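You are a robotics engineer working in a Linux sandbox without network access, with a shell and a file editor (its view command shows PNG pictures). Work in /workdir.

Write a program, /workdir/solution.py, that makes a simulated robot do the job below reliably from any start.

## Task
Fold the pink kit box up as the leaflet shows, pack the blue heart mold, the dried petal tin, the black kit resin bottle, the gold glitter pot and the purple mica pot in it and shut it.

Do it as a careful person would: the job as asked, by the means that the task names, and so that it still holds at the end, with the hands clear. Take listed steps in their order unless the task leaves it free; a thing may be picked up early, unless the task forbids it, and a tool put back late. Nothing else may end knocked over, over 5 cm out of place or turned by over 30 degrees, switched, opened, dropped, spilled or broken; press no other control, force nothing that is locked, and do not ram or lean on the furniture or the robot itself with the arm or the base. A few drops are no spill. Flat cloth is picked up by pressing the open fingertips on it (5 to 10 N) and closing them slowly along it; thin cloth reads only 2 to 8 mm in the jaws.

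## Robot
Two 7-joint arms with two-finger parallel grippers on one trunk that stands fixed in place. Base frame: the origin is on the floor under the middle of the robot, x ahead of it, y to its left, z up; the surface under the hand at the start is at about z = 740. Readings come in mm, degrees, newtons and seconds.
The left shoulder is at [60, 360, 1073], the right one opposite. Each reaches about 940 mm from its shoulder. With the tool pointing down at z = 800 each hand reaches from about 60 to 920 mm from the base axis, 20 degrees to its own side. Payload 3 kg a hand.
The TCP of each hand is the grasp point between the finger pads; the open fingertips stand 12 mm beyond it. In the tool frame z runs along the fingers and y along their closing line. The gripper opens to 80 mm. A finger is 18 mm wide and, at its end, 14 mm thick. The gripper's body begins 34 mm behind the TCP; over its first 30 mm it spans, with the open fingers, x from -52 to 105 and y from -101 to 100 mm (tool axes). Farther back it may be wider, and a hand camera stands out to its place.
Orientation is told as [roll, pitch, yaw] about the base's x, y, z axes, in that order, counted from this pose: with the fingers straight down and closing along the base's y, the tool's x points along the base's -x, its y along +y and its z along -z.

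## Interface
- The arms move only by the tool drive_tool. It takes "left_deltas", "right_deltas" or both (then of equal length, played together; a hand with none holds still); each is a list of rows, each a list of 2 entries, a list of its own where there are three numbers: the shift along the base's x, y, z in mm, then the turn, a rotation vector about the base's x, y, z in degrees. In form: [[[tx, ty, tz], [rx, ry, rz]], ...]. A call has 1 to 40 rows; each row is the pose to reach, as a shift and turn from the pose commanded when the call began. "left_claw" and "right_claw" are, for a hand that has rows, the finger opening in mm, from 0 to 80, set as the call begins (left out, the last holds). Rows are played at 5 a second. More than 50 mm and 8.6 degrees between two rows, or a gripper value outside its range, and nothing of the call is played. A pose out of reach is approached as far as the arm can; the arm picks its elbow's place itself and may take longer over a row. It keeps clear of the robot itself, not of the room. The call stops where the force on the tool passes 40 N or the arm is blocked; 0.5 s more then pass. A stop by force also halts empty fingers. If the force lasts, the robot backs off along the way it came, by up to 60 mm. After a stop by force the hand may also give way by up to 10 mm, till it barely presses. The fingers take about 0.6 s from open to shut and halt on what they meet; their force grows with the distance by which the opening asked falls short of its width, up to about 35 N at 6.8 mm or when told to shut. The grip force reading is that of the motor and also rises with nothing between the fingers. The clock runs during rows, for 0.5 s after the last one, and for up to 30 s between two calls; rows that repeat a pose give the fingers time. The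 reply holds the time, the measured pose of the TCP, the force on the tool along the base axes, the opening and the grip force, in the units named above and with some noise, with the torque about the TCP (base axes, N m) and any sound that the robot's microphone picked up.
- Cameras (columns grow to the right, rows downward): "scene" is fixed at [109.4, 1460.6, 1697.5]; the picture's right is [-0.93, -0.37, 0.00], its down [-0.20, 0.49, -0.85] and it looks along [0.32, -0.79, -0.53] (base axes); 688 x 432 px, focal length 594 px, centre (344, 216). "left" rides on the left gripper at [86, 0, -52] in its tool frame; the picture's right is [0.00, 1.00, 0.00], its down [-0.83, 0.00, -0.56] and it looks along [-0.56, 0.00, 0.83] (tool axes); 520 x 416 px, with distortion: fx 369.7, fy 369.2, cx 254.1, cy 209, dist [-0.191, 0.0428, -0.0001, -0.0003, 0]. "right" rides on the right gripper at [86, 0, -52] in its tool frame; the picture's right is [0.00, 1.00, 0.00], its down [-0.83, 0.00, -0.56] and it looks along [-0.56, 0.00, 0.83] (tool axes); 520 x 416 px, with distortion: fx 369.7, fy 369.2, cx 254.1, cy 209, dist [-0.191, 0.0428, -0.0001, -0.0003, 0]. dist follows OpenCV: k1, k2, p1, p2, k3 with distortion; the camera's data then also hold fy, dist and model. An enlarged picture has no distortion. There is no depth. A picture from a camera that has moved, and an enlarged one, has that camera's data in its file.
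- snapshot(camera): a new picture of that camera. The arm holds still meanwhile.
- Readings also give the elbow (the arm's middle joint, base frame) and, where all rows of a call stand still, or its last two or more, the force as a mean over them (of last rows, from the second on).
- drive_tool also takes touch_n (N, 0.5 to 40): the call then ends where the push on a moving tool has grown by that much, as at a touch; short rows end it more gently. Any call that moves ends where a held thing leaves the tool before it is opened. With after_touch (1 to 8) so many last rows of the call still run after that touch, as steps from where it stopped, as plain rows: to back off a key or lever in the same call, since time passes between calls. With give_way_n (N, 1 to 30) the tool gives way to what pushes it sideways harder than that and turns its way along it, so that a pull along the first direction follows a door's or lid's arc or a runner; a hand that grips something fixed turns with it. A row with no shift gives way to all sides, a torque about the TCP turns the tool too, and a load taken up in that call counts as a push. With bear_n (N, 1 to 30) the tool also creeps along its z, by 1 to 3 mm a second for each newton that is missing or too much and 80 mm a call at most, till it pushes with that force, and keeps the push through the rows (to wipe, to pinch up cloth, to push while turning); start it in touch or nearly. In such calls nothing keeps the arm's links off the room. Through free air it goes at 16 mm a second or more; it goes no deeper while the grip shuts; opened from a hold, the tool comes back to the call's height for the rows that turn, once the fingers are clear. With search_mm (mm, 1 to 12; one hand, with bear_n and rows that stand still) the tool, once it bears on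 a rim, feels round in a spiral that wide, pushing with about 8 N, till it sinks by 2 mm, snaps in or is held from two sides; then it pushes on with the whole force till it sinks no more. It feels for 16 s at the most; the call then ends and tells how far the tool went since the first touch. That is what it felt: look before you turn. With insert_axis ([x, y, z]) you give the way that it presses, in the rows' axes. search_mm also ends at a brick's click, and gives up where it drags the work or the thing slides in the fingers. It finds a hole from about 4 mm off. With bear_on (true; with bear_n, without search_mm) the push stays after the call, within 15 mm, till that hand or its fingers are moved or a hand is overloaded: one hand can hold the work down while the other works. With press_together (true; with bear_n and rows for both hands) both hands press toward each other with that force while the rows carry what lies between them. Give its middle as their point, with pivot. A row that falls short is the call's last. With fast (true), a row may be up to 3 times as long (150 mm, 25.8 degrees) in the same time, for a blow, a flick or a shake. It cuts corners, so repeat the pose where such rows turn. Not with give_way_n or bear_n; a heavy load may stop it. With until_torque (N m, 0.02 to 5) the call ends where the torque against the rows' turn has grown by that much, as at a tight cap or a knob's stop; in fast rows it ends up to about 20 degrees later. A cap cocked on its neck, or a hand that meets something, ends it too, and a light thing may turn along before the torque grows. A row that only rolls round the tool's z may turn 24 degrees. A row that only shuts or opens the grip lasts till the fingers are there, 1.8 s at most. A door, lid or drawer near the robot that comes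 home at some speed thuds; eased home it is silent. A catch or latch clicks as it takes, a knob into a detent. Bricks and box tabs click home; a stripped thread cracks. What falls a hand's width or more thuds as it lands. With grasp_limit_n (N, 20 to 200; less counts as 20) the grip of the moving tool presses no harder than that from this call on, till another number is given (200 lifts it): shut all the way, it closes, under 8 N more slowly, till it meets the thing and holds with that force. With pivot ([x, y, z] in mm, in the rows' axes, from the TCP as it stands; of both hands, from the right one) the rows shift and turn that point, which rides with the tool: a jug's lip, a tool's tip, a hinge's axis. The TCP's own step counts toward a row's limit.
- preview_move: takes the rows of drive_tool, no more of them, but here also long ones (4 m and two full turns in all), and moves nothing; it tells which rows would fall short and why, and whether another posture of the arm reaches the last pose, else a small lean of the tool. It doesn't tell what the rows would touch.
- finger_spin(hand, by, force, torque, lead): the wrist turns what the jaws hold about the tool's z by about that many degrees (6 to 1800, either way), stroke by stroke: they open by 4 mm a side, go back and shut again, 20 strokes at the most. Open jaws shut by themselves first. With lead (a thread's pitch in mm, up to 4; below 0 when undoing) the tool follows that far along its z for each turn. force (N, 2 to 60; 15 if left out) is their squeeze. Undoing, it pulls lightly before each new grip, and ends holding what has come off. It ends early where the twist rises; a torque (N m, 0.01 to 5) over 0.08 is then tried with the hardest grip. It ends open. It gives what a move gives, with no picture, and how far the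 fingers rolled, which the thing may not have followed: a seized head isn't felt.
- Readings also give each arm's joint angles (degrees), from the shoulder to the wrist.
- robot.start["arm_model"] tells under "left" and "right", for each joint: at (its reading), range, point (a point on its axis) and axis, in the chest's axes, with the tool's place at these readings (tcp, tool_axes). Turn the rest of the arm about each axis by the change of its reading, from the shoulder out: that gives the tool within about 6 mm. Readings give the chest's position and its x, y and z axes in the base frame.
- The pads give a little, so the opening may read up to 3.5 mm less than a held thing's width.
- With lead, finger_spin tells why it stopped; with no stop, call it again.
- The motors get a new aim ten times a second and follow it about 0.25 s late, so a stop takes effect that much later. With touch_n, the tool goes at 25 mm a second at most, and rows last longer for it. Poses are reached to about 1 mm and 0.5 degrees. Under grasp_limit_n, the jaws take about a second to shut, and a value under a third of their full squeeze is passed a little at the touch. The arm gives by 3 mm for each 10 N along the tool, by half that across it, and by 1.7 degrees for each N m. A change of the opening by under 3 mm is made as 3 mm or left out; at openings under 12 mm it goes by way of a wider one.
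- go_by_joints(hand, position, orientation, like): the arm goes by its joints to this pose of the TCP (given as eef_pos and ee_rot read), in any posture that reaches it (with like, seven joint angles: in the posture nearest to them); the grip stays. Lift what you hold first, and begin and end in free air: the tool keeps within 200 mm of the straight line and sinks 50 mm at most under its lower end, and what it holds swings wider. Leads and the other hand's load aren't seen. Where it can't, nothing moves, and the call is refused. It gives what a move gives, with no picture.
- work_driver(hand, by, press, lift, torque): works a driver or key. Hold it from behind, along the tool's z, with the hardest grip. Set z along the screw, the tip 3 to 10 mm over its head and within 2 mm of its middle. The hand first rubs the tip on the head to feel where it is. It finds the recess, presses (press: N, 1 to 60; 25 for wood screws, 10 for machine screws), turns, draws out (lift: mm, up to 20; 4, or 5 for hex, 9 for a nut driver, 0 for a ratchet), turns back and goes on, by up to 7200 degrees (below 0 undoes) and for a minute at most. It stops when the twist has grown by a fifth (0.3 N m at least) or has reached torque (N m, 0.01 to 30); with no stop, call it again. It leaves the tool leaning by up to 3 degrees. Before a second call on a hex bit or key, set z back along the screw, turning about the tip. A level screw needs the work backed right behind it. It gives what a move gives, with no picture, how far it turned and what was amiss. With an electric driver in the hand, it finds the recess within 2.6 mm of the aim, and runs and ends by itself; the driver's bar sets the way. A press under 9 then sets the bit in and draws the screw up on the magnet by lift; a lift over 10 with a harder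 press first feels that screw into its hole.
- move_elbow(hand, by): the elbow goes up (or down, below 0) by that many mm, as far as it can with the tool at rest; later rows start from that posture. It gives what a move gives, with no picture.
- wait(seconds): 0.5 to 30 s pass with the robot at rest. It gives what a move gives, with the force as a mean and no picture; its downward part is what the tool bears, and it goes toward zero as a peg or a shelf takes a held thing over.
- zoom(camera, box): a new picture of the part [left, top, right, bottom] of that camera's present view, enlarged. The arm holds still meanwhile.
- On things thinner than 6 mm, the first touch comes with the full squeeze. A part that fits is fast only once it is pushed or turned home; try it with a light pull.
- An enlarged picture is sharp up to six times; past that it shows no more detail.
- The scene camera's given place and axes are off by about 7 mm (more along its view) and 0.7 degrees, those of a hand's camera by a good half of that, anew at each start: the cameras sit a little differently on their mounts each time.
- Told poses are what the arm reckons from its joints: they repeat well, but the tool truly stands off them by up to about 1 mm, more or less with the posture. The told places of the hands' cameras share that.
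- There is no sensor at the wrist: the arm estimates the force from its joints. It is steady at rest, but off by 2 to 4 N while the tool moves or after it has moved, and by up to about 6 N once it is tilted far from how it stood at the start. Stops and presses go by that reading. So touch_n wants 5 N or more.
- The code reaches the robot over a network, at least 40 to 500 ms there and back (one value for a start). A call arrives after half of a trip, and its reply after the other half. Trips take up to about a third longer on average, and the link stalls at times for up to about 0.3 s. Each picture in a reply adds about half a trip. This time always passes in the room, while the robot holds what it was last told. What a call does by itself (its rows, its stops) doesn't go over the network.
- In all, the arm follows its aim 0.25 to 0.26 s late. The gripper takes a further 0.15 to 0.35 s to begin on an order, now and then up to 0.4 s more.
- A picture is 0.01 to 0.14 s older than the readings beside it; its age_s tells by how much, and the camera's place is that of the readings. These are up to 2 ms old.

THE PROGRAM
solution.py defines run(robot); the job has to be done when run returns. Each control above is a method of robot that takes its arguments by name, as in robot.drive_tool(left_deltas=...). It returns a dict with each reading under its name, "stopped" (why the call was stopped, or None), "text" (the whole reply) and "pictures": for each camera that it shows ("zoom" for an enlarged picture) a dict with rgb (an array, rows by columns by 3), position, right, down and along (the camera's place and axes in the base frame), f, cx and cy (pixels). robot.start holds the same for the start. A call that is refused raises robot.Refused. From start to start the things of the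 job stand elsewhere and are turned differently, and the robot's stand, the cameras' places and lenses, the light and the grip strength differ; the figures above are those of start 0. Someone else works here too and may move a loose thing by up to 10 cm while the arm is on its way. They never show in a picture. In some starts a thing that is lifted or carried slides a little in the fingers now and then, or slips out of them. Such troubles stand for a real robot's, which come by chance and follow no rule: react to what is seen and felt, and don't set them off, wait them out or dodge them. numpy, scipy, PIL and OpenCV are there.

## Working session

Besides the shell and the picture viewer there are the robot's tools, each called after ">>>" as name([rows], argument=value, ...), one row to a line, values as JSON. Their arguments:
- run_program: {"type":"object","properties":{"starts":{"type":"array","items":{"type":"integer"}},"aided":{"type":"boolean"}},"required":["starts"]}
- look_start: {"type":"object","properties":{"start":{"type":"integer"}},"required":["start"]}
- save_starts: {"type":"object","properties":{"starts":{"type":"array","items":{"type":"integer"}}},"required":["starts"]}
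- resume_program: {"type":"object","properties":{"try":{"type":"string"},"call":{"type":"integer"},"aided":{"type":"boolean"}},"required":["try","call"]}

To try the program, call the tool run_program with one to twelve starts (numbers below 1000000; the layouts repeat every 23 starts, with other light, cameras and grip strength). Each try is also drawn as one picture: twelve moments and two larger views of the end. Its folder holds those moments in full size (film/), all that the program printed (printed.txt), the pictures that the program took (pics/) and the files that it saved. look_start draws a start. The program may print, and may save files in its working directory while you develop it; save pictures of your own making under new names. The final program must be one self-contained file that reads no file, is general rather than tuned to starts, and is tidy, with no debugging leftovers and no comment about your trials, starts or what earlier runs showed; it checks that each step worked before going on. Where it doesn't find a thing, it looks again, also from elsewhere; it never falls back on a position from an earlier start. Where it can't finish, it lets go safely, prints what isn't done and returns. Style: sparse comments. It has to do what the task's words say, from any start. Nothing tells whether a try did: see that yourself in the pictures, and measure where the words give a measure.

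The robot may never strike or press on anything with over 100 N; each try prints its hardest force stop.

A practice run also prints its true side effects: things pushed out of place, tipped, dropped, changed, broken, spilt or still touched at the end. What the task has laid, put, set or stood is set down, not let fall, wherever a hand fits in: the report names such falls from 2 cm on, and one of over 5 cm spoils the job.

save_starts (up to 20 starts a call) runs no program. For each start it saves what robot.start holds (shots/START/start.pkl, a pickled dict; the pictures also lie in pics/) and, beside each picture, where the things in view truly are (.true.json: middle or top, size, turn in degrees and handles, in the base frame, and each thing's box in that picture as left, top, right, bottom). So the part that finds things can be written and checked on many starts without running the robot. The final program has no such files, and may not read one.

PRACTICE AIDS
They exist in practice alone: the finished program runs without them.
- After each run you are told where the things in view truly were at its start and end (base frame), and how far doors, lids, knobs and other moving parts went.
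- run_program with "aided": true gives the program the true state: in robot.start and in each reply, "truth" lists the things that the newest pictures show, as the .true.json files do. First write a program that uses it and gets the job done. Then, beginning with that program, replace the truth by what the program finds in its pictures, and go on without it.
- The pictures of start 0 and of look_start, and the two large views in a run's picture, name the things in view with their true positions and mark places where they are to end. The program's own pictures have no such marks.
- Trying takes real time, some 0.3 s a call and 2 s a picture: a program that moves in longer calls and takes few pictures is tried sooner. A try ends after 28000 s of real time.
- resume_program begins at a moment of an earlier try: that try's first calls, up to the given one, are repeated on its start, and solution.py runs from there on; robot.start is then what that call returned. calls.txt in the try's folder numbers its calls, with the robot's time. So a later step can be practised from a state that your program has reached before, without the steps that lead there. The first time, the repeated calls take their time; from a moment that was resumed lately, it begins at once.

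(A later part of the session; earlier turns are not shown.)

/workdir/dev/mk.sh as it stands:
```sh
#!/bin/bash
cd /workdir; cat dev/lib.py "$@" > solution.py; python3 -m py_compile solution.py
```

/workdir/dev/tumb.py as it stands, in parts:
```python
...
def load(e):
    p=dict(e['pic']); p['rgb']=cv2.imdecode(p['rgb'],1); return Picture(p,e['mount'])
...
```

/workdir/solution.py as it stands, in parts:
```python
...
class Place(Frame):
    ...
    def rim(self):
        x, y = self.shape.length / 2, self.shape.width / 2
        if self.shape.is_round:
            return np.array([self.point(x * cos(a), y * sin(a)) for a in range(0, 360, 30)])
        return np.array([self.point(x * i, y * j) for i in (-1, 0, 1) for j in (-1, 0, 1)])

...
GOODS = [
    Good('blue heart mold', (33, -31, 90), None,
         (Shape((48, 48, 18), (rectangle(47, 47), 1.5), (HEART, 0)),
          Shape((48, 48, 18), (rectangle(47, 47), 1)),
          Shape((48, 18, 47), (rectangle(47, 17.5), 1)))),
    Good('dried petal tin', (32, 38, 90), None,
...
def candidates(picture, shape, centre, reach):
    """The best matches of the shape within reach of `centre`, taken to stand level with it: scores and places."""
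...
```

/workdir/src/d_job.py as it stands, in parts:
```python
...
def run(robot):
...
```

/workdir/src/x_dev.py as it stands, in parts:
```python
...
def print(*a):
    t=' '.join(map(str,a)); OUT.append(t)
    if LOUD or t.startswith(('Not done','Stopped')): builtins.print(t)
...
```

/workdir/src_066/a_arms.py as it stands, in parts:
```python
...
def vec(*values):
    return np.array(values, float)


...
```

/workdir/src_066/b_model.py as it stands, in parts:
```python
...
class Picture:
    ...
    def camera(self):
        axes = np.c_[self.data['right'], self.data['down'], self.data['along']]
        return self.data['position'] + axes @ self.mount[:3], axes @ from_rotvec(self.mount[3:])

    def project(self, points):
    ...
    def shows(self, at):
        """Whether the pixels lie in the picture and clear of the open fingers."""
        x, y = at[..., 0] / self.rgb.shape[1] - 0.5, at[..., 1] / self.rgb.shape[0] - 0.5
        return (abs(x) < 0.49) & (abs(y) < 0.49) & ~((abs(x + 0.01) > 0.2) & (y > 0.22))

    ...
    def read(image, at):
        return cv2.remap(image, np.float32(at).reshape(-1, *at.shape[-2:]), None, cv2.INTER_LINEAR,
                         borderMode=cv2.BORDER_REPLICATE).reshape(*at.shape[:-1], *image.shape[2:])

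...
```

View /workdir/pics/a.png

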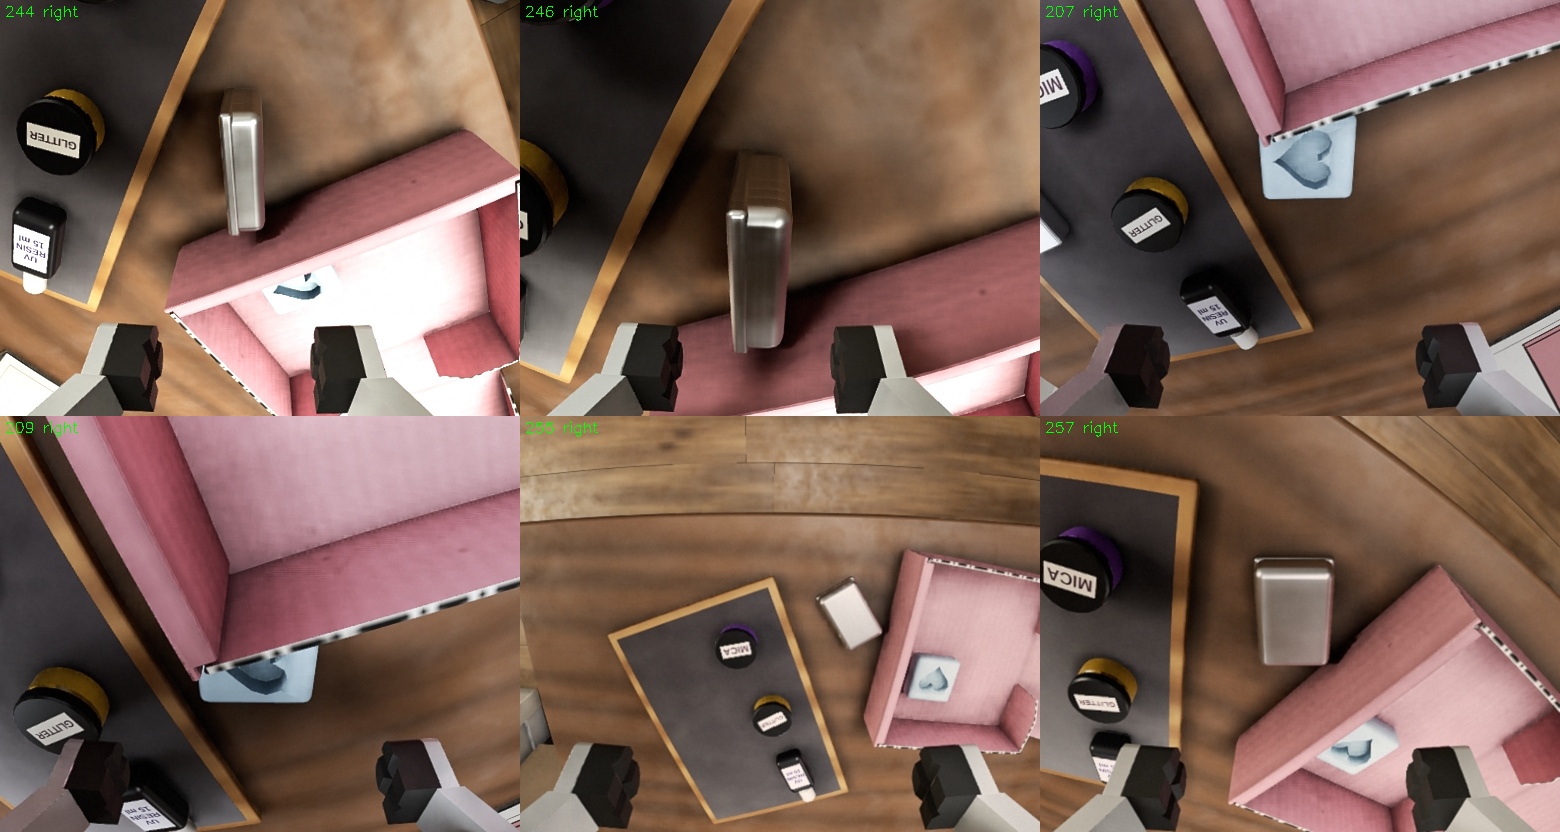

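```bash
cd /workdir
cat > dev/tumb2.py <<'E'
import sys; sys.path.insert(0,'/workdir/dev')
from tumb import *
import glob,multiprocessing as mp
def red(P,pl):
    m=(pl.rim()+pl.origin)/2+Z*pl.shape.height; r,g,b=np.log(P.read(P.rgb,P.project(m)).T+20); return np.percentile(r-g,[25,50,70])
def work(run):
    out=[]; L=pickle.load(open(f'{run}/log.pkl','rb')); seen=set(); n=0
    for e in L:
        w=e['where']
        if not any(k in w for k in('search','look_')): continue
        P=load(e); eye,ax=P.camera()
        key=(tuple((eye/15).round()),tuple(tuple(e['truth'][g.name]['centre']) for g in GOODS))
        if key in seen: continue
        seen.add(key); n+=1
        tr=np.array([e['truth'][g.name]['centre'][:2] for g in GOODS])
        for gi,g in enumerate(GOODS[:3]):
            t=e['truth'][g.name]; c=vec(*t['centre'])
            if t['tilt'] in(90,180) and e['fresh'][g.name]>=e['call'] and P.shows(P.project(c)) and (eye-c)[2]/np.linalg.norm(eye-c)>.7:
                k=1 if t['tilt']==180 else 2
                sc,pl=next(candidates(P,g.shapes[k],vec(*c[:2],t['foot_top_z'][0]),12))
                if np.linalg.norm(pl.origin[:2]-c[:2])<6: out.append((1,gi,k,sc,*red(P,pl),run[-8:],e['call']))
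            if n%3==0:
                z=743 if 'into' in w else 748; c=eye+ax[:,2]*(z-eye[2])/ax[2,2]
                for k in 1,2:
                    for sc,pl in candidates(P,g.shapes[k],c,90 if 'into' in w else 200 if 'search' in w else 120):
                        if sc>.6 and np.linalg.norm(tr-pl.origin[:2],axis=1).min()>32: out.append((0,gi,k,sc,*red(P,pl),run[-8:],e['call'],pl.origin[:2].round().tolist()))
    return out
if __name__=='__main__':
    R=sum(mp.Pool(2).map(work,sorted(glob.glob('/workdir/runs/070_*'))+['/workdir/runs/067_start16','/workdir/runs/069_start46']),[])
    pickle.dump(R,open('/workdir/dev/tumb2.pkl','wb'))
E
timeout 560 python3 dev/tumb2.py; python3 - <<'E'
import pickle,numpy as np
np.set_printoptions(suppress=True,precision=2,linewidth=200)
R=pickle.load(open('/workdir/dev/tumb2.pkl','rb'))
for name,f in (('now',lambda r:.32*np.clip(6*r[6],0,1)),('p25',lambda r:.32*np.clip(6*r[4],0,1)),('p25o',lambda r:.3*np.clip(8*(r[4]-.02),0,1)),('p50o',lambda r:.3*np.clip(8*(r[5]-.04),0,1)),('p50w',lambda r:.2*np.clip(8*(r[5]-.02),0,1)),('none',lambda r:0)):
    w=[]
    for gi in range(3):
        for k in 1,2:
            p=np.array([r[3]-f(r) for r in R if r[:3]==(1,gi,k)]); n=np.array([r[3]-f(r) for r in R if r[:3]==(0,gi,k)])
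            w.append(f'{gi}{k}: {(p>.68).sum()}/{len(p)} fp{(n>.62).sum()},{(n>.68).sum()}')
    print(name,' | '.join(w))
print(sorted([(round(r[3]-.32*np.clip(6*r[6],0,1),2),*r[1:3],*r[7:]) for r in R if not r[0]])[-14:])
E
```

```text
now 01: 48/64 fp0,0 | 02: 12/20 fp22,4 | 11: 43/70 fp0,0 | 12: 30/38 fp2,0 | 21: 15/38 fp0,0 | 22: 0/0 fp0,0
p25 01: 48/64 fp0,0 | 02: 12/20 fp37,15 | 11: 47/70 fp0,0 | 12: 31/38 fp8,4 | 21: 19/38 fp0,0 | 22: 0/0 fp8,2
p25o 01: 48/64 fp1,0 | 02: 14/20 fp47,18 | 11: 50/70 fp0,0 | 12: 31/38 fp10,5 | 21: 20/38 fp0,0 | 22: 0/0 fp11,2
p50o 01: 48/64 fp1,0 | 02: 14/20 fp56,24 | 11: 55/70 fp0,0 | 12: 30/38 fp12,6 | 21: 20/38 fp0,0 | 22: 0/0 fp1,0
p50w 01: 48/64 fp1,0 | 02: 14/20 fp47,20 | 11: 53/70 fp0,0 | 12: 32/38 fp11,5 | 21: 19/38 fp0,0 | 22: 0/0 fp0,0
none 01: 48/64 fp35,4 | 02: 14/20 fp352,205 | 11: 58/70 fp44,18 | 12: 36/38 fp320,152 | 21: 20/38 fp38,8 | 22: 0/0 fp69,10
[(np.float64(0.65), 1, 2, 'start101', 310, [888.0, 86.0]), (np.float64(0.66), 0, 2, '_start93', 414, [903.0, 76.0]), (np.float64(0.66), 0, 2, '_start94', 198, [769.0, -143.0]), (np.float64(0.66), 0, 2, '_start94', 354, [882.0, 78.0]), (np.float64(0.66), 0, 2, 'start102', 373, [722.0, -43.0]), (np.float64(0.67), 0, 2, '_start94', 260, [731.0, -88.0]), (np.float64(0.67), 0, 2, '_start94', 354, [882.0, 67.0]), (np.float64(0.67), 0, 2, 'start101', 242, [880.0, 83.0]), (np.float64(0.67), 0, 2, 'start101', 310, [880.0, 75.0]), (np.float64(0.67), 0, 2, 'start102', 223, [907.0, 84.0]), (np.float64(0.7), 0, 2, 'start101', 310, [880.0, 84.0]), (np.float64(0.7), 0, 2, 'start102', 232, [747.0, -114.0]), (np.float64(0.72), 0, 2, '_start99', 241, [888.0, -10.0]), (np.float64(0.73), 0, 2, 'start105', 334, [636.0, -50.0])]
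```

```bash
cd /workdir; ls; ls src; wc -l src/*.py; cat src/mk.sh 2>/dev/null || cat mk.sh
```

```text
__pycache__
dev
mk.sh
mont.py
out.txt
pics
runs
shots
solution.py
src
src_051
src_052
src_065
src_066
start0
t1.py
t10.py
t11.py
t12.py
t13.py
t14.py
t15.py
t2.py
t3.py
t4.py
t5.py
t6.py
t7.py
t8.py
t9.py
a_arms.py
b_model.py
c_eyes.py
c_goods.py
c_truth.py
d_job.py
x_dev.py
y_drop.py
y_exp.py
  222 src/a_arms.py
  252 src/b_model.py
  169 src/c_eyes.py
  140 src/c_goods.py
   24 src/c_truth.py
  480 src/d_job.py
   93 src/x_dev.py
   23 src/y_drop.py
   13 src/y_exp.py
 1416 total
#!/bin/bash
cd /workdir; (cd src; cat "$@") > solution.py; python3 -m py_compile solution.py
```

```bash
cd /workdir/src; cat a_arms.py b_model.py
```

```text
"""Folds the pink kit box, packs the five kit goods in it and shuts it.

Lengths are in mm and angles in degrees. The box frame has its origin under the middle of the
box's floor, y toward the lid and z up.
"""
import re
from collections import namedtuple
from contextlib import suppress
from functools import partial

import cv2
import numpy as np
from scipy.spatial.transform import Rotation

HANDS = ('left', 'right')
OTHER = {'left': 'right', 'right': 'left'}
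SIGN = {'left': 1, 'right': -1}
X, Y, Z = np.eye(3)
TOOL_DOWN = np.diag([-1.0, 1.0, -1.0])
TABLE = 740.0
TIP = 12.0  # from the TCP to the fingertips
FINGER = 13.3  # thickness of a fingertip


class Jam(Exception):
    """A move ended at the force limit, was blocked or was refused."""


class GiveUp(Exception):
    """A step failed in all its attempts."""


def vec(*values):
    return np.array(values, float)


def unit(v):
    return v / np.linalg.norm(v, axis=-1, keepdims=True)


def cos(angle):
    return np.cos(np.radians(angle))


def sin(angle):
    return np.sin(np.radians(angle))


def wrap(angle, period=360):
    return (angle + period / 2) % period - period / 2


def turn(axis, angle):
    x, y, z = axis
    k = np.array([[0, -z, y], [z, 0, -x], [-y, x, 0]], float)
    return np.eye(3) + sin(angle) * k + (1 - cos(angle)) * k @ k


def to_rotvec(matrix):
    return Rotation.from_matrix(matrix).as_rotvec(degrees=True)


def from_rotvec(rotvec):
    return Rotation.from_rotvec(rotvec, degrees=True).as_matrix()


def moved(pose, shift):
    return pose[0] + shift, pose[1]


def at_least(pose, height):
    return moved(pose, Z * max(0, height - pose[0][2]))


class Frame:
    """A level frame: that of the box, or of a thing to be grasped."""

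    def __init__(self, origin, yaw):
        self.origin, self.yaw, self.axes = np.array(origin, float), yaw, turn(Z, yaw)

    def point(self, x, y, z=0):
        return self.origin + self.axes @ vec(x, y, z)

    def local(self, point):
        return (point - self.origin) @ self.axes

    def pose(self, x, y, z, yaw=0, lean_x=0, lean_y=0, aside=0):
        """Tool pose that puts the fingertips' middle, or the point `aside` of it along the closing
        line, at x, y, z. The hand leans toward +x and +y by the given angles."""
        axes = self.axes @ turn(Y, lean_x) @ turn(X, -lean_y) @ turn(Z, yaw) @ TOOL_DOWN
        return self.point(x, y, z) - TIP * axes[:, 2] - aside * axes[:, 1], axes


class Arms:
    """Moves the hands through absolute poses (position, axes)."""

    def __init__(self, robot):
        self.robot, self.last, self.clicks, self.aim = robot, robot.start, 0, {}
        self.sync(*HANDS)

    def pose(self, hand):
        tilt = Rotation.from_euler('xyz', self.last[hand + '_ee_rot'], degrees=True).as_matrix()
        return vec(*self.last[hand + '_eef_pos']), tilt @ TOOL_DOWN

    def force(self, hand):
        return vec(*self.last[hand + '_wrist_force'])

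    def width(self, hand):
        return self.last[hand + '_width']

    def sync(self, *hands):
        for hand in hands:
            self.aim[hand] = self.pose(hand)

    def rows(self, paths, step, swing):
        """Cuts the paths into rows; the hands pass their n-th poses together."""
        length = max(map(len, paths.values()))
        paths = {h: [self.aim[h], *p] + p[-1:] * (length - len(p)) for h, p in paths.items()}
        rows = {h: [] for h in paths}
        for i in range(length):
            legs = {h: (p[i + 1][0] - p[i][0], to_rotvec(p[i + 1][1] @ p[i][1].T)) for h, p in paths.items()}
            size = max(max(np.linalg.norm(s) / step, np.linalg.norm(r) / swing) for s, r in legs.values())
            count = max(1, int(np.ceil(size - 1e-6)))
            for hand, (shift, rotvec) in legs.items():
                position, axes = paths[hand][i]
                rows[hand] += [(position + shift * f, from_rotvec(rotvec * f) @ axes)
                               for f in np.arange(1, count + 1) / count]
        return rows

    def drive(self, rows, claws, options):
        request = dict(options, **{hand + '_claw': float(width) for hand, width in claws.items()})
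        for hand, poses in rows.items():
            position, axes = self.aim[hand]
            request[hand + '_deltas'] = [[(p - position).tolist(), to_rotvec(a @ axes.T).tolist()] for p, a in poses]
        try:
            self.last = self.robot.drive_tool(**request)
        except self.robot.Refused as refusal:
            raise Jam(str(refusal))
        self.clicks += sum(line.count('click') for line in self.last['text'].splitlines() if 'heard' in line)
        self.aim.update({hand: poses[-1] for hand, poses in rows.items()})
        return self.last['stopped']

    def go(self, paths=None, claws=None, step=30, swing=7, hold=1, carrying=False, **options):
        """Plays a pose or a list of poses for each hand. Returns why it stopped early, or None."""
        claws = claws or {}
        paths = {h: p if isinstance(p, list) else [p] for h, p in (paths or {}).items()}
        paths.update({h: [self.aim[h]] for h in claws if h not in paths})
        rows = {h: r + r[-1:] * hold for h, r in self.rows(paths, step, swing).items()}
        done, resumed = 0, 0
        while done < len(next(iter(rows.values()))):
            stop = self.drive({h: r[done:done + 40] for h, r in rows.items()}, claws, options)
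            short = any(np.linalg.norm(self.pose(h)[0] - self.aim[h][0]) > 14 for h in rows)
            if stop or short or 'bear_n' in options:
                self.sync(*rows)
            if not stop:
                done += 40
            elif 'held thing left' in stop:
                # Card that passes between open fingers also counts as leaving them.
                resumed += 1
                if carrying or resumed > 8:
                    return stop
                row = re.search(r'row (\d+)', self.last['text'])
                done += max(0, int(row.group(1)) - 2) if row else 0
            elif 'as much as was asked' in stop:
                return stop
            else:
                self.sync(*HANDS)
                raise Jam(stop)
        return None

    def grip(self, hand, width, **options):
        self.go(claws={hand: width}, hold=3, **options)
        return self.width(hand)

    def reach(self, targets, claws=None, height=TABLE + 125):
        """Brings the hands over their targets and down on them, each from its own side."""
        paths = {}
        for hand, target in targets.items():
            wide = moved(target, Y * 25 * SIGN[hand])
            paths[hand] = [at_least(self.aim[hand], height), at_least(wide, height), moved(target, Z * 25), target]
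        self.go(paths, claws, step=45, swing=8, hold=2)
        self.sync(*targets)

    def lift(self, *hands, height=TABLE + 125):
        """Draws the hands straight up."""
        if any(self.aim[hand][0][2] < height - 5 for hand in hands):
            self.go({hand: at_least(self.aim[hand], height) for hand in hands}, hold=0)
            self.sync(*hands)

    def withdraw(self, targets):
        """Lifts the hands off the work, opens them and brings them to poses in free air."""
        self.lift(*targets)
        paths = {h: [at_least(moved(self.aim[h], Y * 25 * SIGN[h]), TABLE + 170), pose] for h, pose in targets.items()}
        self.go(paths, dict.fromkeys(targets, 80), step=45, swing=8, hold=2)
        for hand in targets:
            self.untwist(hand)
        self.sync(*targets)

    def untwist(self, hand):
        """Over many moves the first and third joints wind up against each other; this unwinds them."""
        joints = list(self.last[hand + '_joint angles'])
        if abs(joints[2]) > 55:
            joints[0], joints[2], joints[4] = joints[0] + joints[2], 0, 0
            with suppress(self.robot.Refused):
                self.last = self.robot.go_by_joints(hand=hand, position=self.last[hand + '_eef_pos'],
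                                                    orientation=self.last[hand + '_ee_rot'], like=joints)

    def land(self, hand, pose):
        """Feels for a surface at a pose that should just touch it; returns how much higher it is, or None."""
        self.go({hand: moved(pose, Z * 4)}, step=4)
        with suppress(Jam):
            if not self.go({hand: moved(pose, Z * -5.5)}, step=1, hold=1, touch_n=5):
                return None
        return self.pose(hand)[0][2] - pose[0][2] + 0.2

    def bear(self, hand, force, **options):
        self.go({hand: self.aim[hand]}, hold=5, bear_n=force, insert_axis=[0, 0, -1], **options)

    def pin(self, hand, force=24):
        """Sets the fingertips down on the card and leaves them pressing on it."""
        self.go({hand: moved(self.aim[hand], Z * -20)}, step=3, hold=0, touch_n=6)
        self.bear(hand, force, bear_on=True)


def blank():
    """The panels of the flat blank, parents first: name, parent, point on the hinge, way outward, outline."""

    def both_ways(*half):
        return [*half, *[(-x, y) for x, y in half[::-1]]]

    def flipped(outline, x, y=1):
        return [(x * px, y * py) for px, py in outline]

    side = [(91.5, -83), (143.5, -83), (143.5, 83), (91.5, 83)]
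    ear = [(94, 83), (141.5, 83), (141.5, 123), (131.5, 143), (94, 143)]
    wing = [(87, 294), (130.8, 277), (130.8, 194), (121.7, 175.5), (112.7, 162.4), (103.6, 152.3), (95, 147.5), (87, 145.7)]
    panels = [
        ('floor', None, (0, 0), X, both_ways((91.5, -86.5), (91.5, 86.5))),
        ('front', 'floor', (0, -86.5), -Y, both_ways((91.5, -86.5), (91.5, -139.5))),
        ('top', 'front', (0, -139.5), -Y, both_ways((88, -139.5), (88, -146.2))),
        ('inner', 'top', (0, -146.2), -Y, both_ways((88, -146.2), (85.5, -197), (68, -197), (68, -200), (33, -200),
                                                    (33, -197))),
        ('back', 'floor', (0, 86.5), Y, both_ways((90, 86.5), (90, 139.7))),
        ('lid', 'back', (0, 139.7), Y, both_ways((87, 139.7), (87, 300.5))),
        ('flap', 'lid', (0, 300.5), Y, both_ways((81.5, 300.5), (70, 344.8)))]
    for s in -1, 1:
        panels.append((('side', s), 'floor', (91.5 * s, 0), X * s, flipped(side, s)))
        panels += [(('ear', s, e), ('side', s), (0, 83 * e), Y * e, flipped(ear, s, e)) for e in (-1, 1)]
        panels.append((('wing', s), 'lid', (87 * s, 0), X * s, flipped(wing, s)))
    return panels


class Card:
    """The box as hinged panels. A state holds x, y and yaw of the box, then the fold of each hinge."""

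    def __init__(self):
        names, parents, hinges, outward, outlines = zip(*blank())
        self.index = {name: i + 2 for i, name in enumerate(names) if i}
        self.parents = [p and names.index(p) for p in parents]
        self.hinges, self.hinge_axes = np.c_[hinges, np.zeros(len(names))], np.cross(outward, Z)
        self.bounds = np.zeros((len(names), 3, 8))
        samples = []
        for i, outline in enumerate(outlines):
            corners = np.float32(outline)
            hull = cv2.convexHull(corners)[:, 0]
            for j, (start, _, out) in enumerate(self.edges(hull)):
                self.bounds[i, :, j] = *out, -out @ start
            for start, end, out in self.edges(corners):
                count = int(np.linalg.norm(end - start) / 6)
                samples += [(i, *(start + (end - start) * (k + 0.5) / count), 0, *out, 0) for k in range(count)]
        samples = np.array(samples)
        self.panel, self.points, self.out = samples[:, 0].astype(int), samples[:, 1:4], samples[:, 4:]
        self.cut = ~self.within(np.repeat((self.points + self.out)[None], len(names), 0)).any(0)

    @staticmethod
    def edges(corners):
        way = np.sign(cv2.contourArea(corners, oriented=True))
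        return [(a, b, way * unit(vec(b[1] - a[1], a[0] - b[0]))) for a, b in zip(corners, np.roll(corners, -1, 0))]

    def within(self, points):
        return (points[..., :2] @ self.bounds[:, :2] + self.bounds[:, 2:] <= 0).all(-1)

    def place(self, state):
        """Rotation and shift of each panel's middle plane."""
        turns, shifts = [turn(Z, state[2])], [vec(state[0], state[1], TABLE + 1.5)]
        for parent, hinge, axis, fold in zip(self.parents[1:], self.hinges[1:], self.hinge_axes[1:], state[3:]):
            turns.append(turns[parent] @ turn(axis, fold))
            shifts.append(shifts[parent] + (turns[parent] - turns[-1]) @ hinge)
        return np.array(turns), np.array(shifts)

    def spots(self, state, ids, flat):
        turns, shifts = self.place(state)
        return np.einsum('nij,nj->ni', turns[self.panel[ids]], flat) + shifts[self.panel[ids]]

    def outline(self, state, picture):
        """The edge samples at which the picture should change from pink to something else."""
        turns, shifts = self.place(state)
        eye, own = picture.camera()[0], turns[self.panel]
        eyes = np.einsum('pji,pj->pi', turns, eye - shifts)
        facing = np.sign(eyes[self.panel, 2:]) * Z * 1.5

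        def world(flat):
            return np.einsum('nij,nj->ni', own, flat) + shifts[self.panel]

        def hits(flat):
            """How far along the lines of sight to these points they first meet another panel."""
            rays = (world(flat) - eye) @ turns
            far = -eyes[:, 2:] / np.where(rays[..., 2] == 0, 1e-9, rays[..., 2])
            met = self.within(eyes[:, None] + far[..., None] * rays) & (far > 0)
            met[self.panel, np.arange(len(flat))] = False
            return np.where(met, far, np.inf).min(0)

        flat = self.points + facing
        at = picture.project(world(flat))
        along = picture.project(world(flat + np.cross(self.out, Z))) - at
        inward = picture.project(world(flat - 3 * self.out)) - at
        normal = unit(along[:, ::-1] * (1, -1) + 1e-9)
        depth = (normal * inward).sum(1)
        normal *= -np.sign(depth)[:, None]
        cut_face = ((picture.project(world(flat - 2 * facing)) - at) * normal).sum(1)
        beyond = hits(self.points + 4 * self.out)
        seen = picture.shows(at) & (abs(depth) > 0.6) & (hits(flat - 3 * self.out) > 1) & (beyond > 0.99)
        ids = np.flatnonzero(seen & (np.isinf(beyond) | self.cut & (cut_face > 1.3)))
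        return Outline(ids, flat[ids], at[ids], normal[ids], np.minimum(np.linalg.norm(along[ids], axis=1), 1))


Outline = namedtuple('Outline', 'ids flat at normal weight')


class Picture:
    """A hand camera's picture. `mount` is that camera's shift and turn off its told place."""

    def __init__(self, data, mount):
        self.data, self.mount, self.rgb = data, mount, data['rgb'].astype(np.float32)
        red, green, blue = cv2.split(self.rgb)
        pink = red + blue - 2 * green
        # Overexposure and glare make the card pale, but leave it brighter than the table.
        blown = np.clip((red - 245) / 8, 0, 1) * np.clip((blue - 190) / 20, 0, 1)
        pink += blown * np.maximum(0, 0.17 * green - pink) + 0.2 * np.clip(blue - 130, 0, 70)
        self.pink = {scale: cv2.GaussianBlur(pink, (0, 0), 0.8 * scale) for scale in (1, 2, 4, 7)}

    def camera(self):
        axes = np.c_[self.data['right'], self.data['down'], self.data['along']]
        return self.data['position'] + axes @ self.mount[:3], axes @ from_rotvec(self.mount[3:])

    def project(self, points):
        position, axes = self.camera()
        local = (points - position) @ axes
        flat = np.clip(local[..., :2] / np.maximum(local[..., 2:], 1), -2, 2)
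        square = (flat ** 2).sum(-1, keepdims=True)
        k1, k2 = self.data['dist'][:2]
        focal, centre = (self.data['f'], self.data['fy']), (self.data['cx'] - 0.5, self.data['cy'] - 0.5)
        return flat * (1 + square * (k1 + k2 * square)) * focal + centre

    def shows(self, at):
        """Whether the pixels lie in the picture and clear of the open fingers."""
        x, y = at[..., 0] / self.rgb.shape[1] - 0.5, at[..., 1] / self.rgb.shape[0] - 0.5
        return (abs(x) < 0.49) & (abs(y) < 0.49) & ~((abs(x + 0.01) > 0.2) & (y > 0.22))

    @staticmethod
    def read(image, at):
        return cv2.remap(image, np.float32(at).reshape(-1, *at.shape[-2:]), None, cv2.INTER_LINEAR,
                         borderMode=cv2.BORDER_REPLICATE).reshape(*at.shape[:-1], *image.shape[2:])

    def contrast(self, at, normal, scale):
        """From 0 to 1, how clearly the pink ends at these pixels."""
        step = self.read(self.pink[scale], at - normal * 1.6 * scale) - self.read(self.pink[scale], at + normal * 1.4 * scale)
        return np.clip(step / 16 - 0.15, 0, 1)


class Fit:
    """Fits the card to pictures."""

    def __init__(self, card, pictures, state):
        self.card, self.pictures, self.state = card, pictures, np.array(state, float)

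    def outlines(self, state):
        outlines = [(picture, self.card.outline(state, picture)) for picture in self.pictures]
        return [(picture, outline) for picture, outline in outlines if len(outline.ids)]

    def evidence(self, state, scale=1):
        """For each panel, how much of its outline should be seen and how much of that is."""
        count = len(self.card.parents)
        due, found = np.zeros(count), np.zeros(count)
        for picture, outline in self.outlines(state):
            panel = self.card.panel[outline.ids]
            due += np.bincount(panel, outline.weight, count)
            found += np.bincount(panel, outline.weight * picture.contrast(outline.at, outline.normal, scale), count)
        return due, found

    def score(self, state, scale=1):
        due, found = self.evidence(state, scale)
        return (found ** 2 / (due + 2) - 0.1 * due).sum()

    def quality(self):
        due, found = self.evidence(self.state, 2)
        return found.sum() / (due.sum() + 10)

    def search_place(self, reach, turning, scale):
        """Tries the box at all places within that reach and turn."""
        steps = np.arange(-reach, reach + 1, 1.6 * scale)
        shifts = np.stack(np.meshgrid(steps, steps, [0]), -1).reshape(-1, 1, 3)
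        yaws = np.arange(-turning, turning + 0.1, 0.45 * scale)
        scores, centre = np.zeros((len(yaws), len(shifts))), vec(*self.state[:2], 0)
        for picture, outline in self.outlines(self.state):
            few = slice(None, None, 1 + scale // 2)
            spots = self.card.spots(self.state, outline.ids[few], outline.flat[few]) - centre
            for i, yaw in enumerate(yaws):
                at = picture.project(spots @ turn(Z, yaw).T + centre + shifts)
                normal = outline.normal[few] @ turn(Z, -yaw)[:2, :2].T
                scores[i] += (picture.contrast(at, normal, scale) * picture.shows(at)) @ outline.weight[few]
        i, j = np.unravel_index(scores.argmax(), scores.shape)
        self.state[:3] += shifts[j, 0] + Z * yaws[i]

    def scan(self, way, angles, scale=2):
        """Tries folds of the first hinge in `way`; the others follow it by their given shares."""
        change = np.zeros(len(self.state))
        change[[self.card.index[name] for name in way]] = list(way.values())
        steps = np.r_[0, angles - self.state[self.card.index[next(iter(way))]]]
        scores = [self.score(self.state + change * step, scale) - 0.01 * abs(step) for step in steps]
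        self.state += change * steps[np.argmax(scores)]

    def settle(self, moved, loose):
        """Searches the folds of the moved hinges, and of loose ones whose panels are not where they were."""
        for _ in range(2):
            for name in loose:
                due, found = np.array(self.evidence(self.state, 2))[:, self.card.index[name] - 2]
                if name in moved or due > 5 and found < 0.4 * due:
                    self.scan({name: 1}, np.arange(-70 if 'ear' in name else 0, 125, 2.5))
                    if name == 'back':
                        self.scan({'back': 1, 'lid': -1}, np.arange(0, 90, 2.5))
            self.refine([name for name in loose if self.state[self.card.index[name]]])

    def refine(self, hinges=(), mounts=(), scales=(2, 2, 1, 1)):
        """Moves the box, the named hinges and the given camera mounts onto the nearest edges."""
        slots = [(self.state, i) for i in (0, 1, 2, *[self.card.index[name] for name in hinges])]
        slots += [(mount, i) for mount in mounts for i in range(6)]
        spread = vec(20, 20, 10, *[3] * len(hinges), *[3, 3, 3, 0.35, 0.35, 0.35] * len(mounts))
        for scale in scales:
            matches = [(p, o, *self.nearest_edges(p, o, scale)) for p, o in self.outlines(self.state)]
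            if not matches:
                return

            def misses():
                return np.concatenate([((p.project(self.card.spots(self.state, o.ids, o.flat)) - o.at) * o.normal).sum(1)
                                       - offset for p, o, offset, _ in matches])

            miss, slopes = misses(), []
            for values, i in slots:
                values[i] += 0.05
                slopes.append((misses() - miss) / 0.05)
                values[i] -= 0.05
            slopes, trust = np.array(slopes).T, np.concatenate([o.weight * sure for _, o, _, sure in matches])
            drift = vec(*[0 if values is self.state else values[i] for values, i in slots])
            change = np.zeros(len(slots))
            for soft in 3, 1.5, 0.8, 0.8:
                weighted = slopes.T * (trust / (1 + ((miss + slopes @ change) / (soft * scale)) ** 2))
                change = np.linalg.solve(weighted @ slopes + np.diag(spread ** -2.0), -weighted @ miss - drift / spread ** 2)
            for (values, i), step in zip(slots, change):
                values[i] += step

    @staticmethod
    def nearest_edges(picture, outline, scale):
        """How far out along its normal each sample meets the end of the pink, and how sure that is."""
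        across = np.arange(-5, 5.1, 0.5) * scale
        tangent = outline.normal[:, ::-1] * (1, -1)
        lines = outline.at[:, None] + across[:, None] * outline.normal[:, None]
        profile = np.mean([picture.read(picture.pink[scale], lines + k * tangent[:, None]) for k in (-2, 0, 2)], 0)
        fall = profile[:, :-4] - profile[:, 4:]
        across = across[2:-2]
        best = (fall * np.exp(-(across / (4 * scale)) ** 2))[:, 1:-1].argmax(1) + 1
        before, peak, after = (fall[np.arange(len(best)), best + k] for k in (-1, 0, 1))
        between = np.clip((after - before) / np.maximum(2 * (2 * peak - before - after), 1e-3), -1, 1)
        return across[best] + between * 0.5 * scale, np.clip(peak / 10 - 0.4, 0, 1)
```

```bash
cd /workdir/src; cat c_goods.py c_eyes.py
```

```text
def rectangle(length, width, middle=0):
    return middle + vec(1, -1, -1, 1) * length / 2 + 1j * vec(1, 1, -1, -1) * width / 2


def circle(radius):
    return radius * np.exp(2j * np.pi * np.arange(20) / 20)


class Shape:
    """A good as it lies. Its x runs along its length and the fingers close along its y. `marks` are outlines
    at the given height, as complex corners, each with a weight: above 0 where the inside is brighter, below 0
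    where it is darker, 0 where it may be either."""

    def __init__(self, size, *marks, is_round=False):
        self.length, self.width, self.height = size
        self.is_round, self.marks = is_round, []
        for corners, weight in marks:
            for a, b in zip(corners, np.roll(corners, -1)):
                count = max(1, int(abs(b - a) / 4))
                self.marks += [(a + (b - a) * (k + 0.5) / count, 1j * (b - a) / abs(b - a), weight) for k in range(count)]

    def grasp_turns(self):
        return range(0, 360, 15 if self.is_round else 90 if self.length == self.width else 180)


class Place(Frame):
    """The frame under the middle of a good that lies in that shape."""

    def __init__(self, origin, yaw, shape):
        super().__init__(origin, yaw)
        self.shape = shape

    def rim(self):
        x, y = self.shape.length / 2, self.shape.width / 2
        if self.shape.is_round:
            return np.array([self.point(x * cos(a), y * sin(a)) for a in range(0, 360, 30)])
        return np.array([self.point(x * i, y * j) for i in (-1, 0, 1) for j in (-1, 0, 1)])

    def distance(self, points):
        radius = self.shape.width / 2 if self.shape.is_round else 3
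        over = abs(self.local(points)[..., :2]) - vec(self.shape.length, self.shape.width) / 2 + radius
        return np.linalg.norm(np.maximum(over, 0), axis=-1) + np.minimum(over.max(-1), 0) - radius


# `slot` is a good's x, y and yaw in the box; `shapes` show it upright, then as it may lie after a fall.
Good = namedtuple('Good', 'name slot colour shapes')
HEART = np.array([6, 10.5 + 5j, 9.5 + 12j, 3 + 16j, -5 + 13j, -18, -5 - 13j, 3 - 16j, 9.5 - 12j, 10.5 - 5j])
POT = (Shape((40, 40, 22), (rectangle(13, 27), 2), (circle(18.9), 0), is_round=True),
       Shape((40, 40, 20), (circle(19), 0), is_round=True))
GOODS = [
    Good('blue heart mold', (33, -31, 90), None,
         (Shape((48, 48, 18), (rectangle(47, 47), 1.5), (HEART, 0)),
          Shape((48, 48, 18), (rectangle(47, 47), 1)),
          Shape((48, 18, 47), (rectangle(47, 17.5), 1)))),
    Good('dried petal tin', (32, 38, 90), None,
         (Shape((62, 40, 18), (rectangle(25, 29), 0), (rectangle(61, 39.5), 0)),
          Shape((62, 40, 17), (rectangle(61, 39.5), 0)),
          Shape((62, 18, 39), (rectangle(61, 18), 0)))),
    Good('black kit resin bottle', (-35, 3, 0), None,
         (Shape((72, 30, 20), (rectangle(32, 22, -8.5), 1), (rectangle(19, 14.5, 24), 1)),
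          Shape((72, 30, 16), (rectangle(52, 30, -10), -1), (rectangle(18, 17, 26), 2)),
          Shape((72, 20, 24), (rectangle(52, 21, -10), -1), (rectangle(18, 17, 26), 2)))),
    Good('gold glitter pot', (-36, 48, 90), 'gold', POT),
    Good('purple mica pot', (-36, -42, 90), 'purple', POT)]
TWIN = {GOODS[3]: GOODS[4], GOODS[4]: GOODS[3]}


def match(picture, shape, centre, reach, cell, yaws):
    """Scores the shape's marks at the spots round `centre`, level with it: spots, best yaws, scores."""
    count, margin = int(reach / cell), int(42 / cell)
    line = np.arange(-count - margin, count + margin + 1) * cell
    spots = centre + np.stack(np.meshgrid(line, line, [0]), -1)[:, :, 0]
    at = picture.project(spots)
    light = np.log(picture.read(cv2.GaussianBlur(picture.rgb, (0, 0), 0.2 + cell / 3), at) + 20)
    down, across = np.gradient(cv2.GaussianBlur(light, (0, 0), 0.8 / cell), cell, axis=(0, 1))
    slopes = ((across + 1j * down) * picture.shows(at)[..., None]).astype(np.complex64)
    bluer = 1.7 * slopes[..., 2] - 0.7 * slopes[..., 0]
    slope = bluer / np.sqrt(abs(bluer) ** 2 + 0.03 ** 2)
    either = (slopes ** 2).mean(2) / ((abs(slopes) ** 2).mean(2) + 0.02 ** 2)
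    size = 2 * count + 1
    scores = np.zeros((len(yaws), size, size), np.float32)
    for score, spin in zip(scores, np.exp(1j * np.radians(yaws))):
        for point, inward, weight in shape.marks:
            i, j = margin + round((point * spin).imag / cell), margin + round((point * spin).real / cell)
            way = np.conj(inward * spin)
            image, factor = (slope, way * weight) if weight else (either, way ** 2)
            score += (image[i:i + size, j:j + size] * complex(factor)).real
    total = sum(abs(weight) or 1 for _, _, weight in shape.marks)
    return spots[margin:-margin, margin:-margin], yaws[scores.argmax(0)], scores.max(0) / total


def candidates(picture, shape, centre, reach):
    """The best matches of the shape within reach of `centre`, taken to stand level with it: scores and places."""
    spots, yaws, scores = match(picture, shape, centre + Z * shape.height, reach, 2, np.arange(0, 360, 6))
    for _ in range(5):
        best = np.unravel_index(scores.argmax(), scores.shape)
        near, turned, fine = match(picture, shape, spots[best], 3, 0.5, yaws[best] + np.arange(-6, 7))
        k = np.unravel_index(fine.argmax(), fine.shape)
        yield fine[k], Place(near[k] - Z * shape.height, turned[k], shape)
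        scores[np.linalg.norm(spots - spots[best], axis=-1) < 14] = 0


def side_colour(picture, good, foot):
    """From -1 to 1, whether an upright pot's side shows the good's own colour or the other pot's."""
    toward = picture.camera()[0] - foot
    angles = np.degrees(np.arctan2(toward[1], toward[0])) + np.arange(-50, 51, 10)
    side = [foot + vec(18 * cos(a), 18 * sin(a), height) for a in angles for height in (2, 6, 10)]
    red, green, blue = picture.read(picture.rgb, picture.project(np.array(side))).T + 5
    share = np.mean((blue < 0.5 * green) & (red < 1.7 * green)) - np.mean((blue > 1.35 * green) & (blue > red))
    return np.clip(3 * share * (1 if good.colour == 'gold' else -1), -1, 1)


def off_colour(picture, good, place):
    """From 0 to 1, how unlike a tumbled good the place is. All but the pots are less red than table and box."""
    middle = (place.rim() + place.origin) / 2 + Z * place.shape.height
    red, green, blue = np.log(picture.read(picture.rgb, picture.project(middle)).T + 20)
    if good.colour:
        return np.mean((green - blue if good.colour == 'gold' else blue - green) < 0.18)
    return np.clip(6 * np.percentile(red - green, 70), 0, 1)


def spot_goods(picture, centre, reach, goods, fallen):
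    """The score and place of each of the goods that the picture shows. Fallen ones may lie any way up."""
    sightings = []
    for good in goods:
        for shape in good.shapes if good in fallen else good.shapes[:1]:
            for score, place in candidates(picture, shape, centre, reach):
                if shape is not good.shapes[0]:
                    score -= 0.32 * off_colour(picture, good, place)
                elif good.colour:
                    colour = side_colour(picture, good, place.origin)
                    score -= 0.25 - 0.2 * (colour if TWIN[good] in goods else abs(colour))
                sightings.append((score, good, place))
    found = {}
    for score, good, place in sorted(sightings, key=lambda sighting: -sighting[0]):
        if score > 0.62 and good not in found and all(p.distance(place.origin) > 8 for _, p in found.values()):
            found[good] = score, place
    return found


CAMERA, SIGHT = vec(86, 0, -52), unit(vec(-0.56, 0, 0.83))
BOARD, FLOOR = 8.0, 3.0  # thickness of the goods' board and of the box's floor


def view(target, yaw, distance, pitch=0):
    """The tool pose whose camera looks at the target from that distance."""
    axes = turn(Z, yaw) @ turn(Y, pitch) @ TOOL_DOWN
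    return target - axes @ (SIGHT * distance + CAMERA), axes


def box_views(centre, distance):
    """Two views that stand apart along x as well as y, so that no edge is ambiguous in both."""
    return {'left': view(centre + vec(30, 95, 0), -85, distance), 'right': view(centre - Y * 95, 30, distance)}


class Eyes:
    """Keeps track of the box and the goods with the hand cameras."""

    def __init__(self, robot, arms):
        self.robot, self.arms, self.card = robot, arms, Card()
        self.mounts = {hand: np.zeros(6) for hand in HANDS}
        self.state, self.loose, self.goods, self.fallen = None, list(self.card.index), {}, set()

    @property
    def box(self):
        return Frame((*self.state[:2], TABLE), self.state[2])

    def angle(self, name):
        return self.state[self.card.index[name]]

    def fix(self, folds):
        """Takes these hinges to be locked at the given folds."""
        for name, angle in folds.items():
            self.state[self.card.index[name]] = angle
        self.loose = [name for name in self.loose if name not in folds]

    def picture(self, hand):
        return Picture(self.robot.snapshot(camera=hand)['pictures'][hand], self.mounts[hand])

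    def shoot(self, views):
        self.arms.withdraw(views)
        return [self.picture(hand) for hand in views]

    def find_blank(self):
        """Searches the table for the flat blank, and calibrates the camera mounts on it."""
        for x, y in (650, 180), (650, 180), (680, 0), (720, 300):
            centre = vec(x, y, TABLE)
            pictures = self.shoot({h: view(centre + Y * 110 * SIGN[h], -20 * SIGN[h], 480) for h in HANDS})
            fit = Fit(self.card, pictures, np.r_[x, y, np.zeros(1 + len(self.card.index))])
            fit.search_place(170, 55, 7)
            fit.search_place(16, 4, 2)
            fit.refine(mounts=self.mounts.values(), scales=(4, 2, 2))
            if fit.quality() > 0.5:
                centre = vec(*fit.state[:2], TABLE)
                pictures += self.shoot({'left': view(centre + vec(20, 190, 0), 0, 300),
                                        'right': view(centre - Y * 100, 100, 300)})
                pictures += self.shoot(box_views(centre, 320))
                fit.refine(mounts=self.mounts.values(), scales=(4, 2, 2, 1, 1))
                if all(Fit(self.card, [picture], fit.state).quality() > 0.45 for picture in pictures):
                    self.state = fit.state
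                    return
            for mount in self.mounts.values():
                mount[:] = 0
        raise GiveUp('finding the flat box')

    def track(self, y=0, folds=None, place=None, distance=320):
        """Measures the box anew, round the line y of its frame. `folds` and `place` are what the last step
        should have brought about; they are weighed against its having changed nothing."""
        folds, hoped = folds or {}, self.state.copy()
        hoped[[self.card.index[name] for name in folds]] = list(folds.values())
        if place:
            hoped[:3] = *place.origin[:2], place.yaw
        for distance, search in (distance, (20, 5, 4)), (460, (130, 35, 7)), (520, (200, 50, 7)):
            pictures = self.shoot(box_views(Frame((*hoped[:2], TABLE), hoped[2]).point(0, y), distance))
            fits = [Fit(self.card, pictures, state) for state in (hoped, self.state)]
            for fit in fits:
                fit.search_place(*search)
                fit.refine(scales=(4, 4, 2))
                fit.settle(folds, self.loose)
            fit = max(fits, key=lambda fit: fit.score(fit.state, 2))
            if fit.quality() > 0.55:
                self.state = fit.state
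                return
        raise GiveUp('finding the box')

    def lid_gap(self):
        """The angle by which the lid stands ajar: where the print on it agrees between the two cameras."""
        pictures = self.shoot(box_views(self.box.origin, 420))
        face = np.stack(np.meshgrid(np.arange(-70, 71), np.arange(160, 291), [-1.5]), -1)[:, :, 0]
        state, back, lid = self.state.copy(), self.card.index['back'], self.card.index['lid']

        def agreement(gap):
            state[[back, lid]] = 90, 90 - gap
            rotation, shift = (part[lid - 2] for part in self.card.place(state))
            prints = [p.read(p.rgb[..., 1], p.project(face @ rotation.T + shift)) for p in pictures]
            a, b = (np.tanh((cv2.GaussianBlur(p, (0, 0), 1.5) - cv2.GaussianBlur(p, (0, 0), 6)) / 8) for p in prints)
            return (cv2.matchTemplate(a, b[4:-4, 4:-4], cv2.TM_CCOEFF_NORMED) - 0.03 * np.hypot(*np.mgrid[-4:5, -4:5])).max()

        best, gap = max((agreement(gap), gap) for gap in np.arange(-4, 25, 0.5))
        return gap if best > 0.35 else 90

    def inside(self, point):
        return (abs(self.box.local(point)[:2]) < 90).all()

    def level(self, picture, place):
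        """The height of what a good stands on: the box's floor, the grey board or the brown table."""
        if self.inside(place.origin):
            return TABLE + FLOOR
        ring = (place.rim() - place.origin) * 1.25
        before = place.origin + ring[ring @ (picture.camera()[0] - place.origin) > 0]
        red, _, blue = picture.read(picture.rgb, picture.project(before)).T
        return TABLE + BOARD if np.percentile(red / (blue + 1), 30) < 1.45 else TABLE

    def spot(self, picture, centre, reach, among=GOODS):
        seen = spot_goods(picture, centre, reach, among, self.fallen)
        for good, (score, place) in list(seen.items()):
            level, eye = self.level(picture, place), picture.camera()[0] - Z * place.shape.height
            if level != centre[2]:
                foot = place.origin + (place.origin - eye) * (level - centre[2]) / (centre[2] - eye[2])
                seen[good] = spot_goods(picture, vec(*foot[:2], level), 6, [good], self.fallen).get(good, seen[good])
        return seen

    def note(self, good, place, sure):
        """Keeps a sighting. A pot's colour hardly shows from above, so a pot that is seen on the wrong side of
        the box's walls is taken for the other one."""
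        if good in TWIN and good in self.goods and self.inside(self.goods[good].origin) != self.inside(place.origin):
            good = TWIN[good]
        if sure or good not in self.goods:
            self.goods[good] = place

    def look_into_box(self):
        """Measures the box from the right hand and notes which goods lie in it."""
        for _ in range(2):
            picture, = self.shoot({'right': view(self.box.origin, self.box.yaw, 290, 12)})
            fit = Fit(self.card, [picture], self.state)
            fit.search_place(12, 4, 2)
            fit.refine()
            if fit.quality() > 0.55:
                self.state = fit.state
                break
            self.track()
        self.goods = {good: place for good, place in self.goods.items() if not self.inside(place.origin)}
        for good, (score, place) in spot_goods(picture, self.box.point(0, 0, FLOOR), 90, GOODS, self.fallen).items():
            if self.inside(place.origin):
                self.note(good, place, score > 0.7)

    def search(self, good, first=0):
        """Scans the table until it sees the good; returns whether it did."""
        spots = [(680, -150), (620, -270), (780, -200), (740, 0), (580, -110)]
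        for x, y in spots[first:] + spots[:first]:
            centre = vec(x, y, TABLE + BOARD)
            picture, = self.shoot({'right': view(centre, 0, 360, 15)})
            for other, (score, place) in self.spot(picture, centre, 200).items():
                if not self.inside(place.origin):
                    self.note(other, place, score > 0.75)
            if good in self.goods:
                return True
        self.fallen.add(good)
        return False

    def look_at(self, good, reach, among=GOODS):
        """Measures the good anew from where the hand stands; returns whether it is still within that reach."""
        seen = self.spot(self.picture('right'), self.goods.pop(good).origin, reach, among)
        for other, (score, place) in seen.items():
            if score > (0.68 if other is good else 0.8):
                self.note(other, place, True)
        return good in self.goods
```

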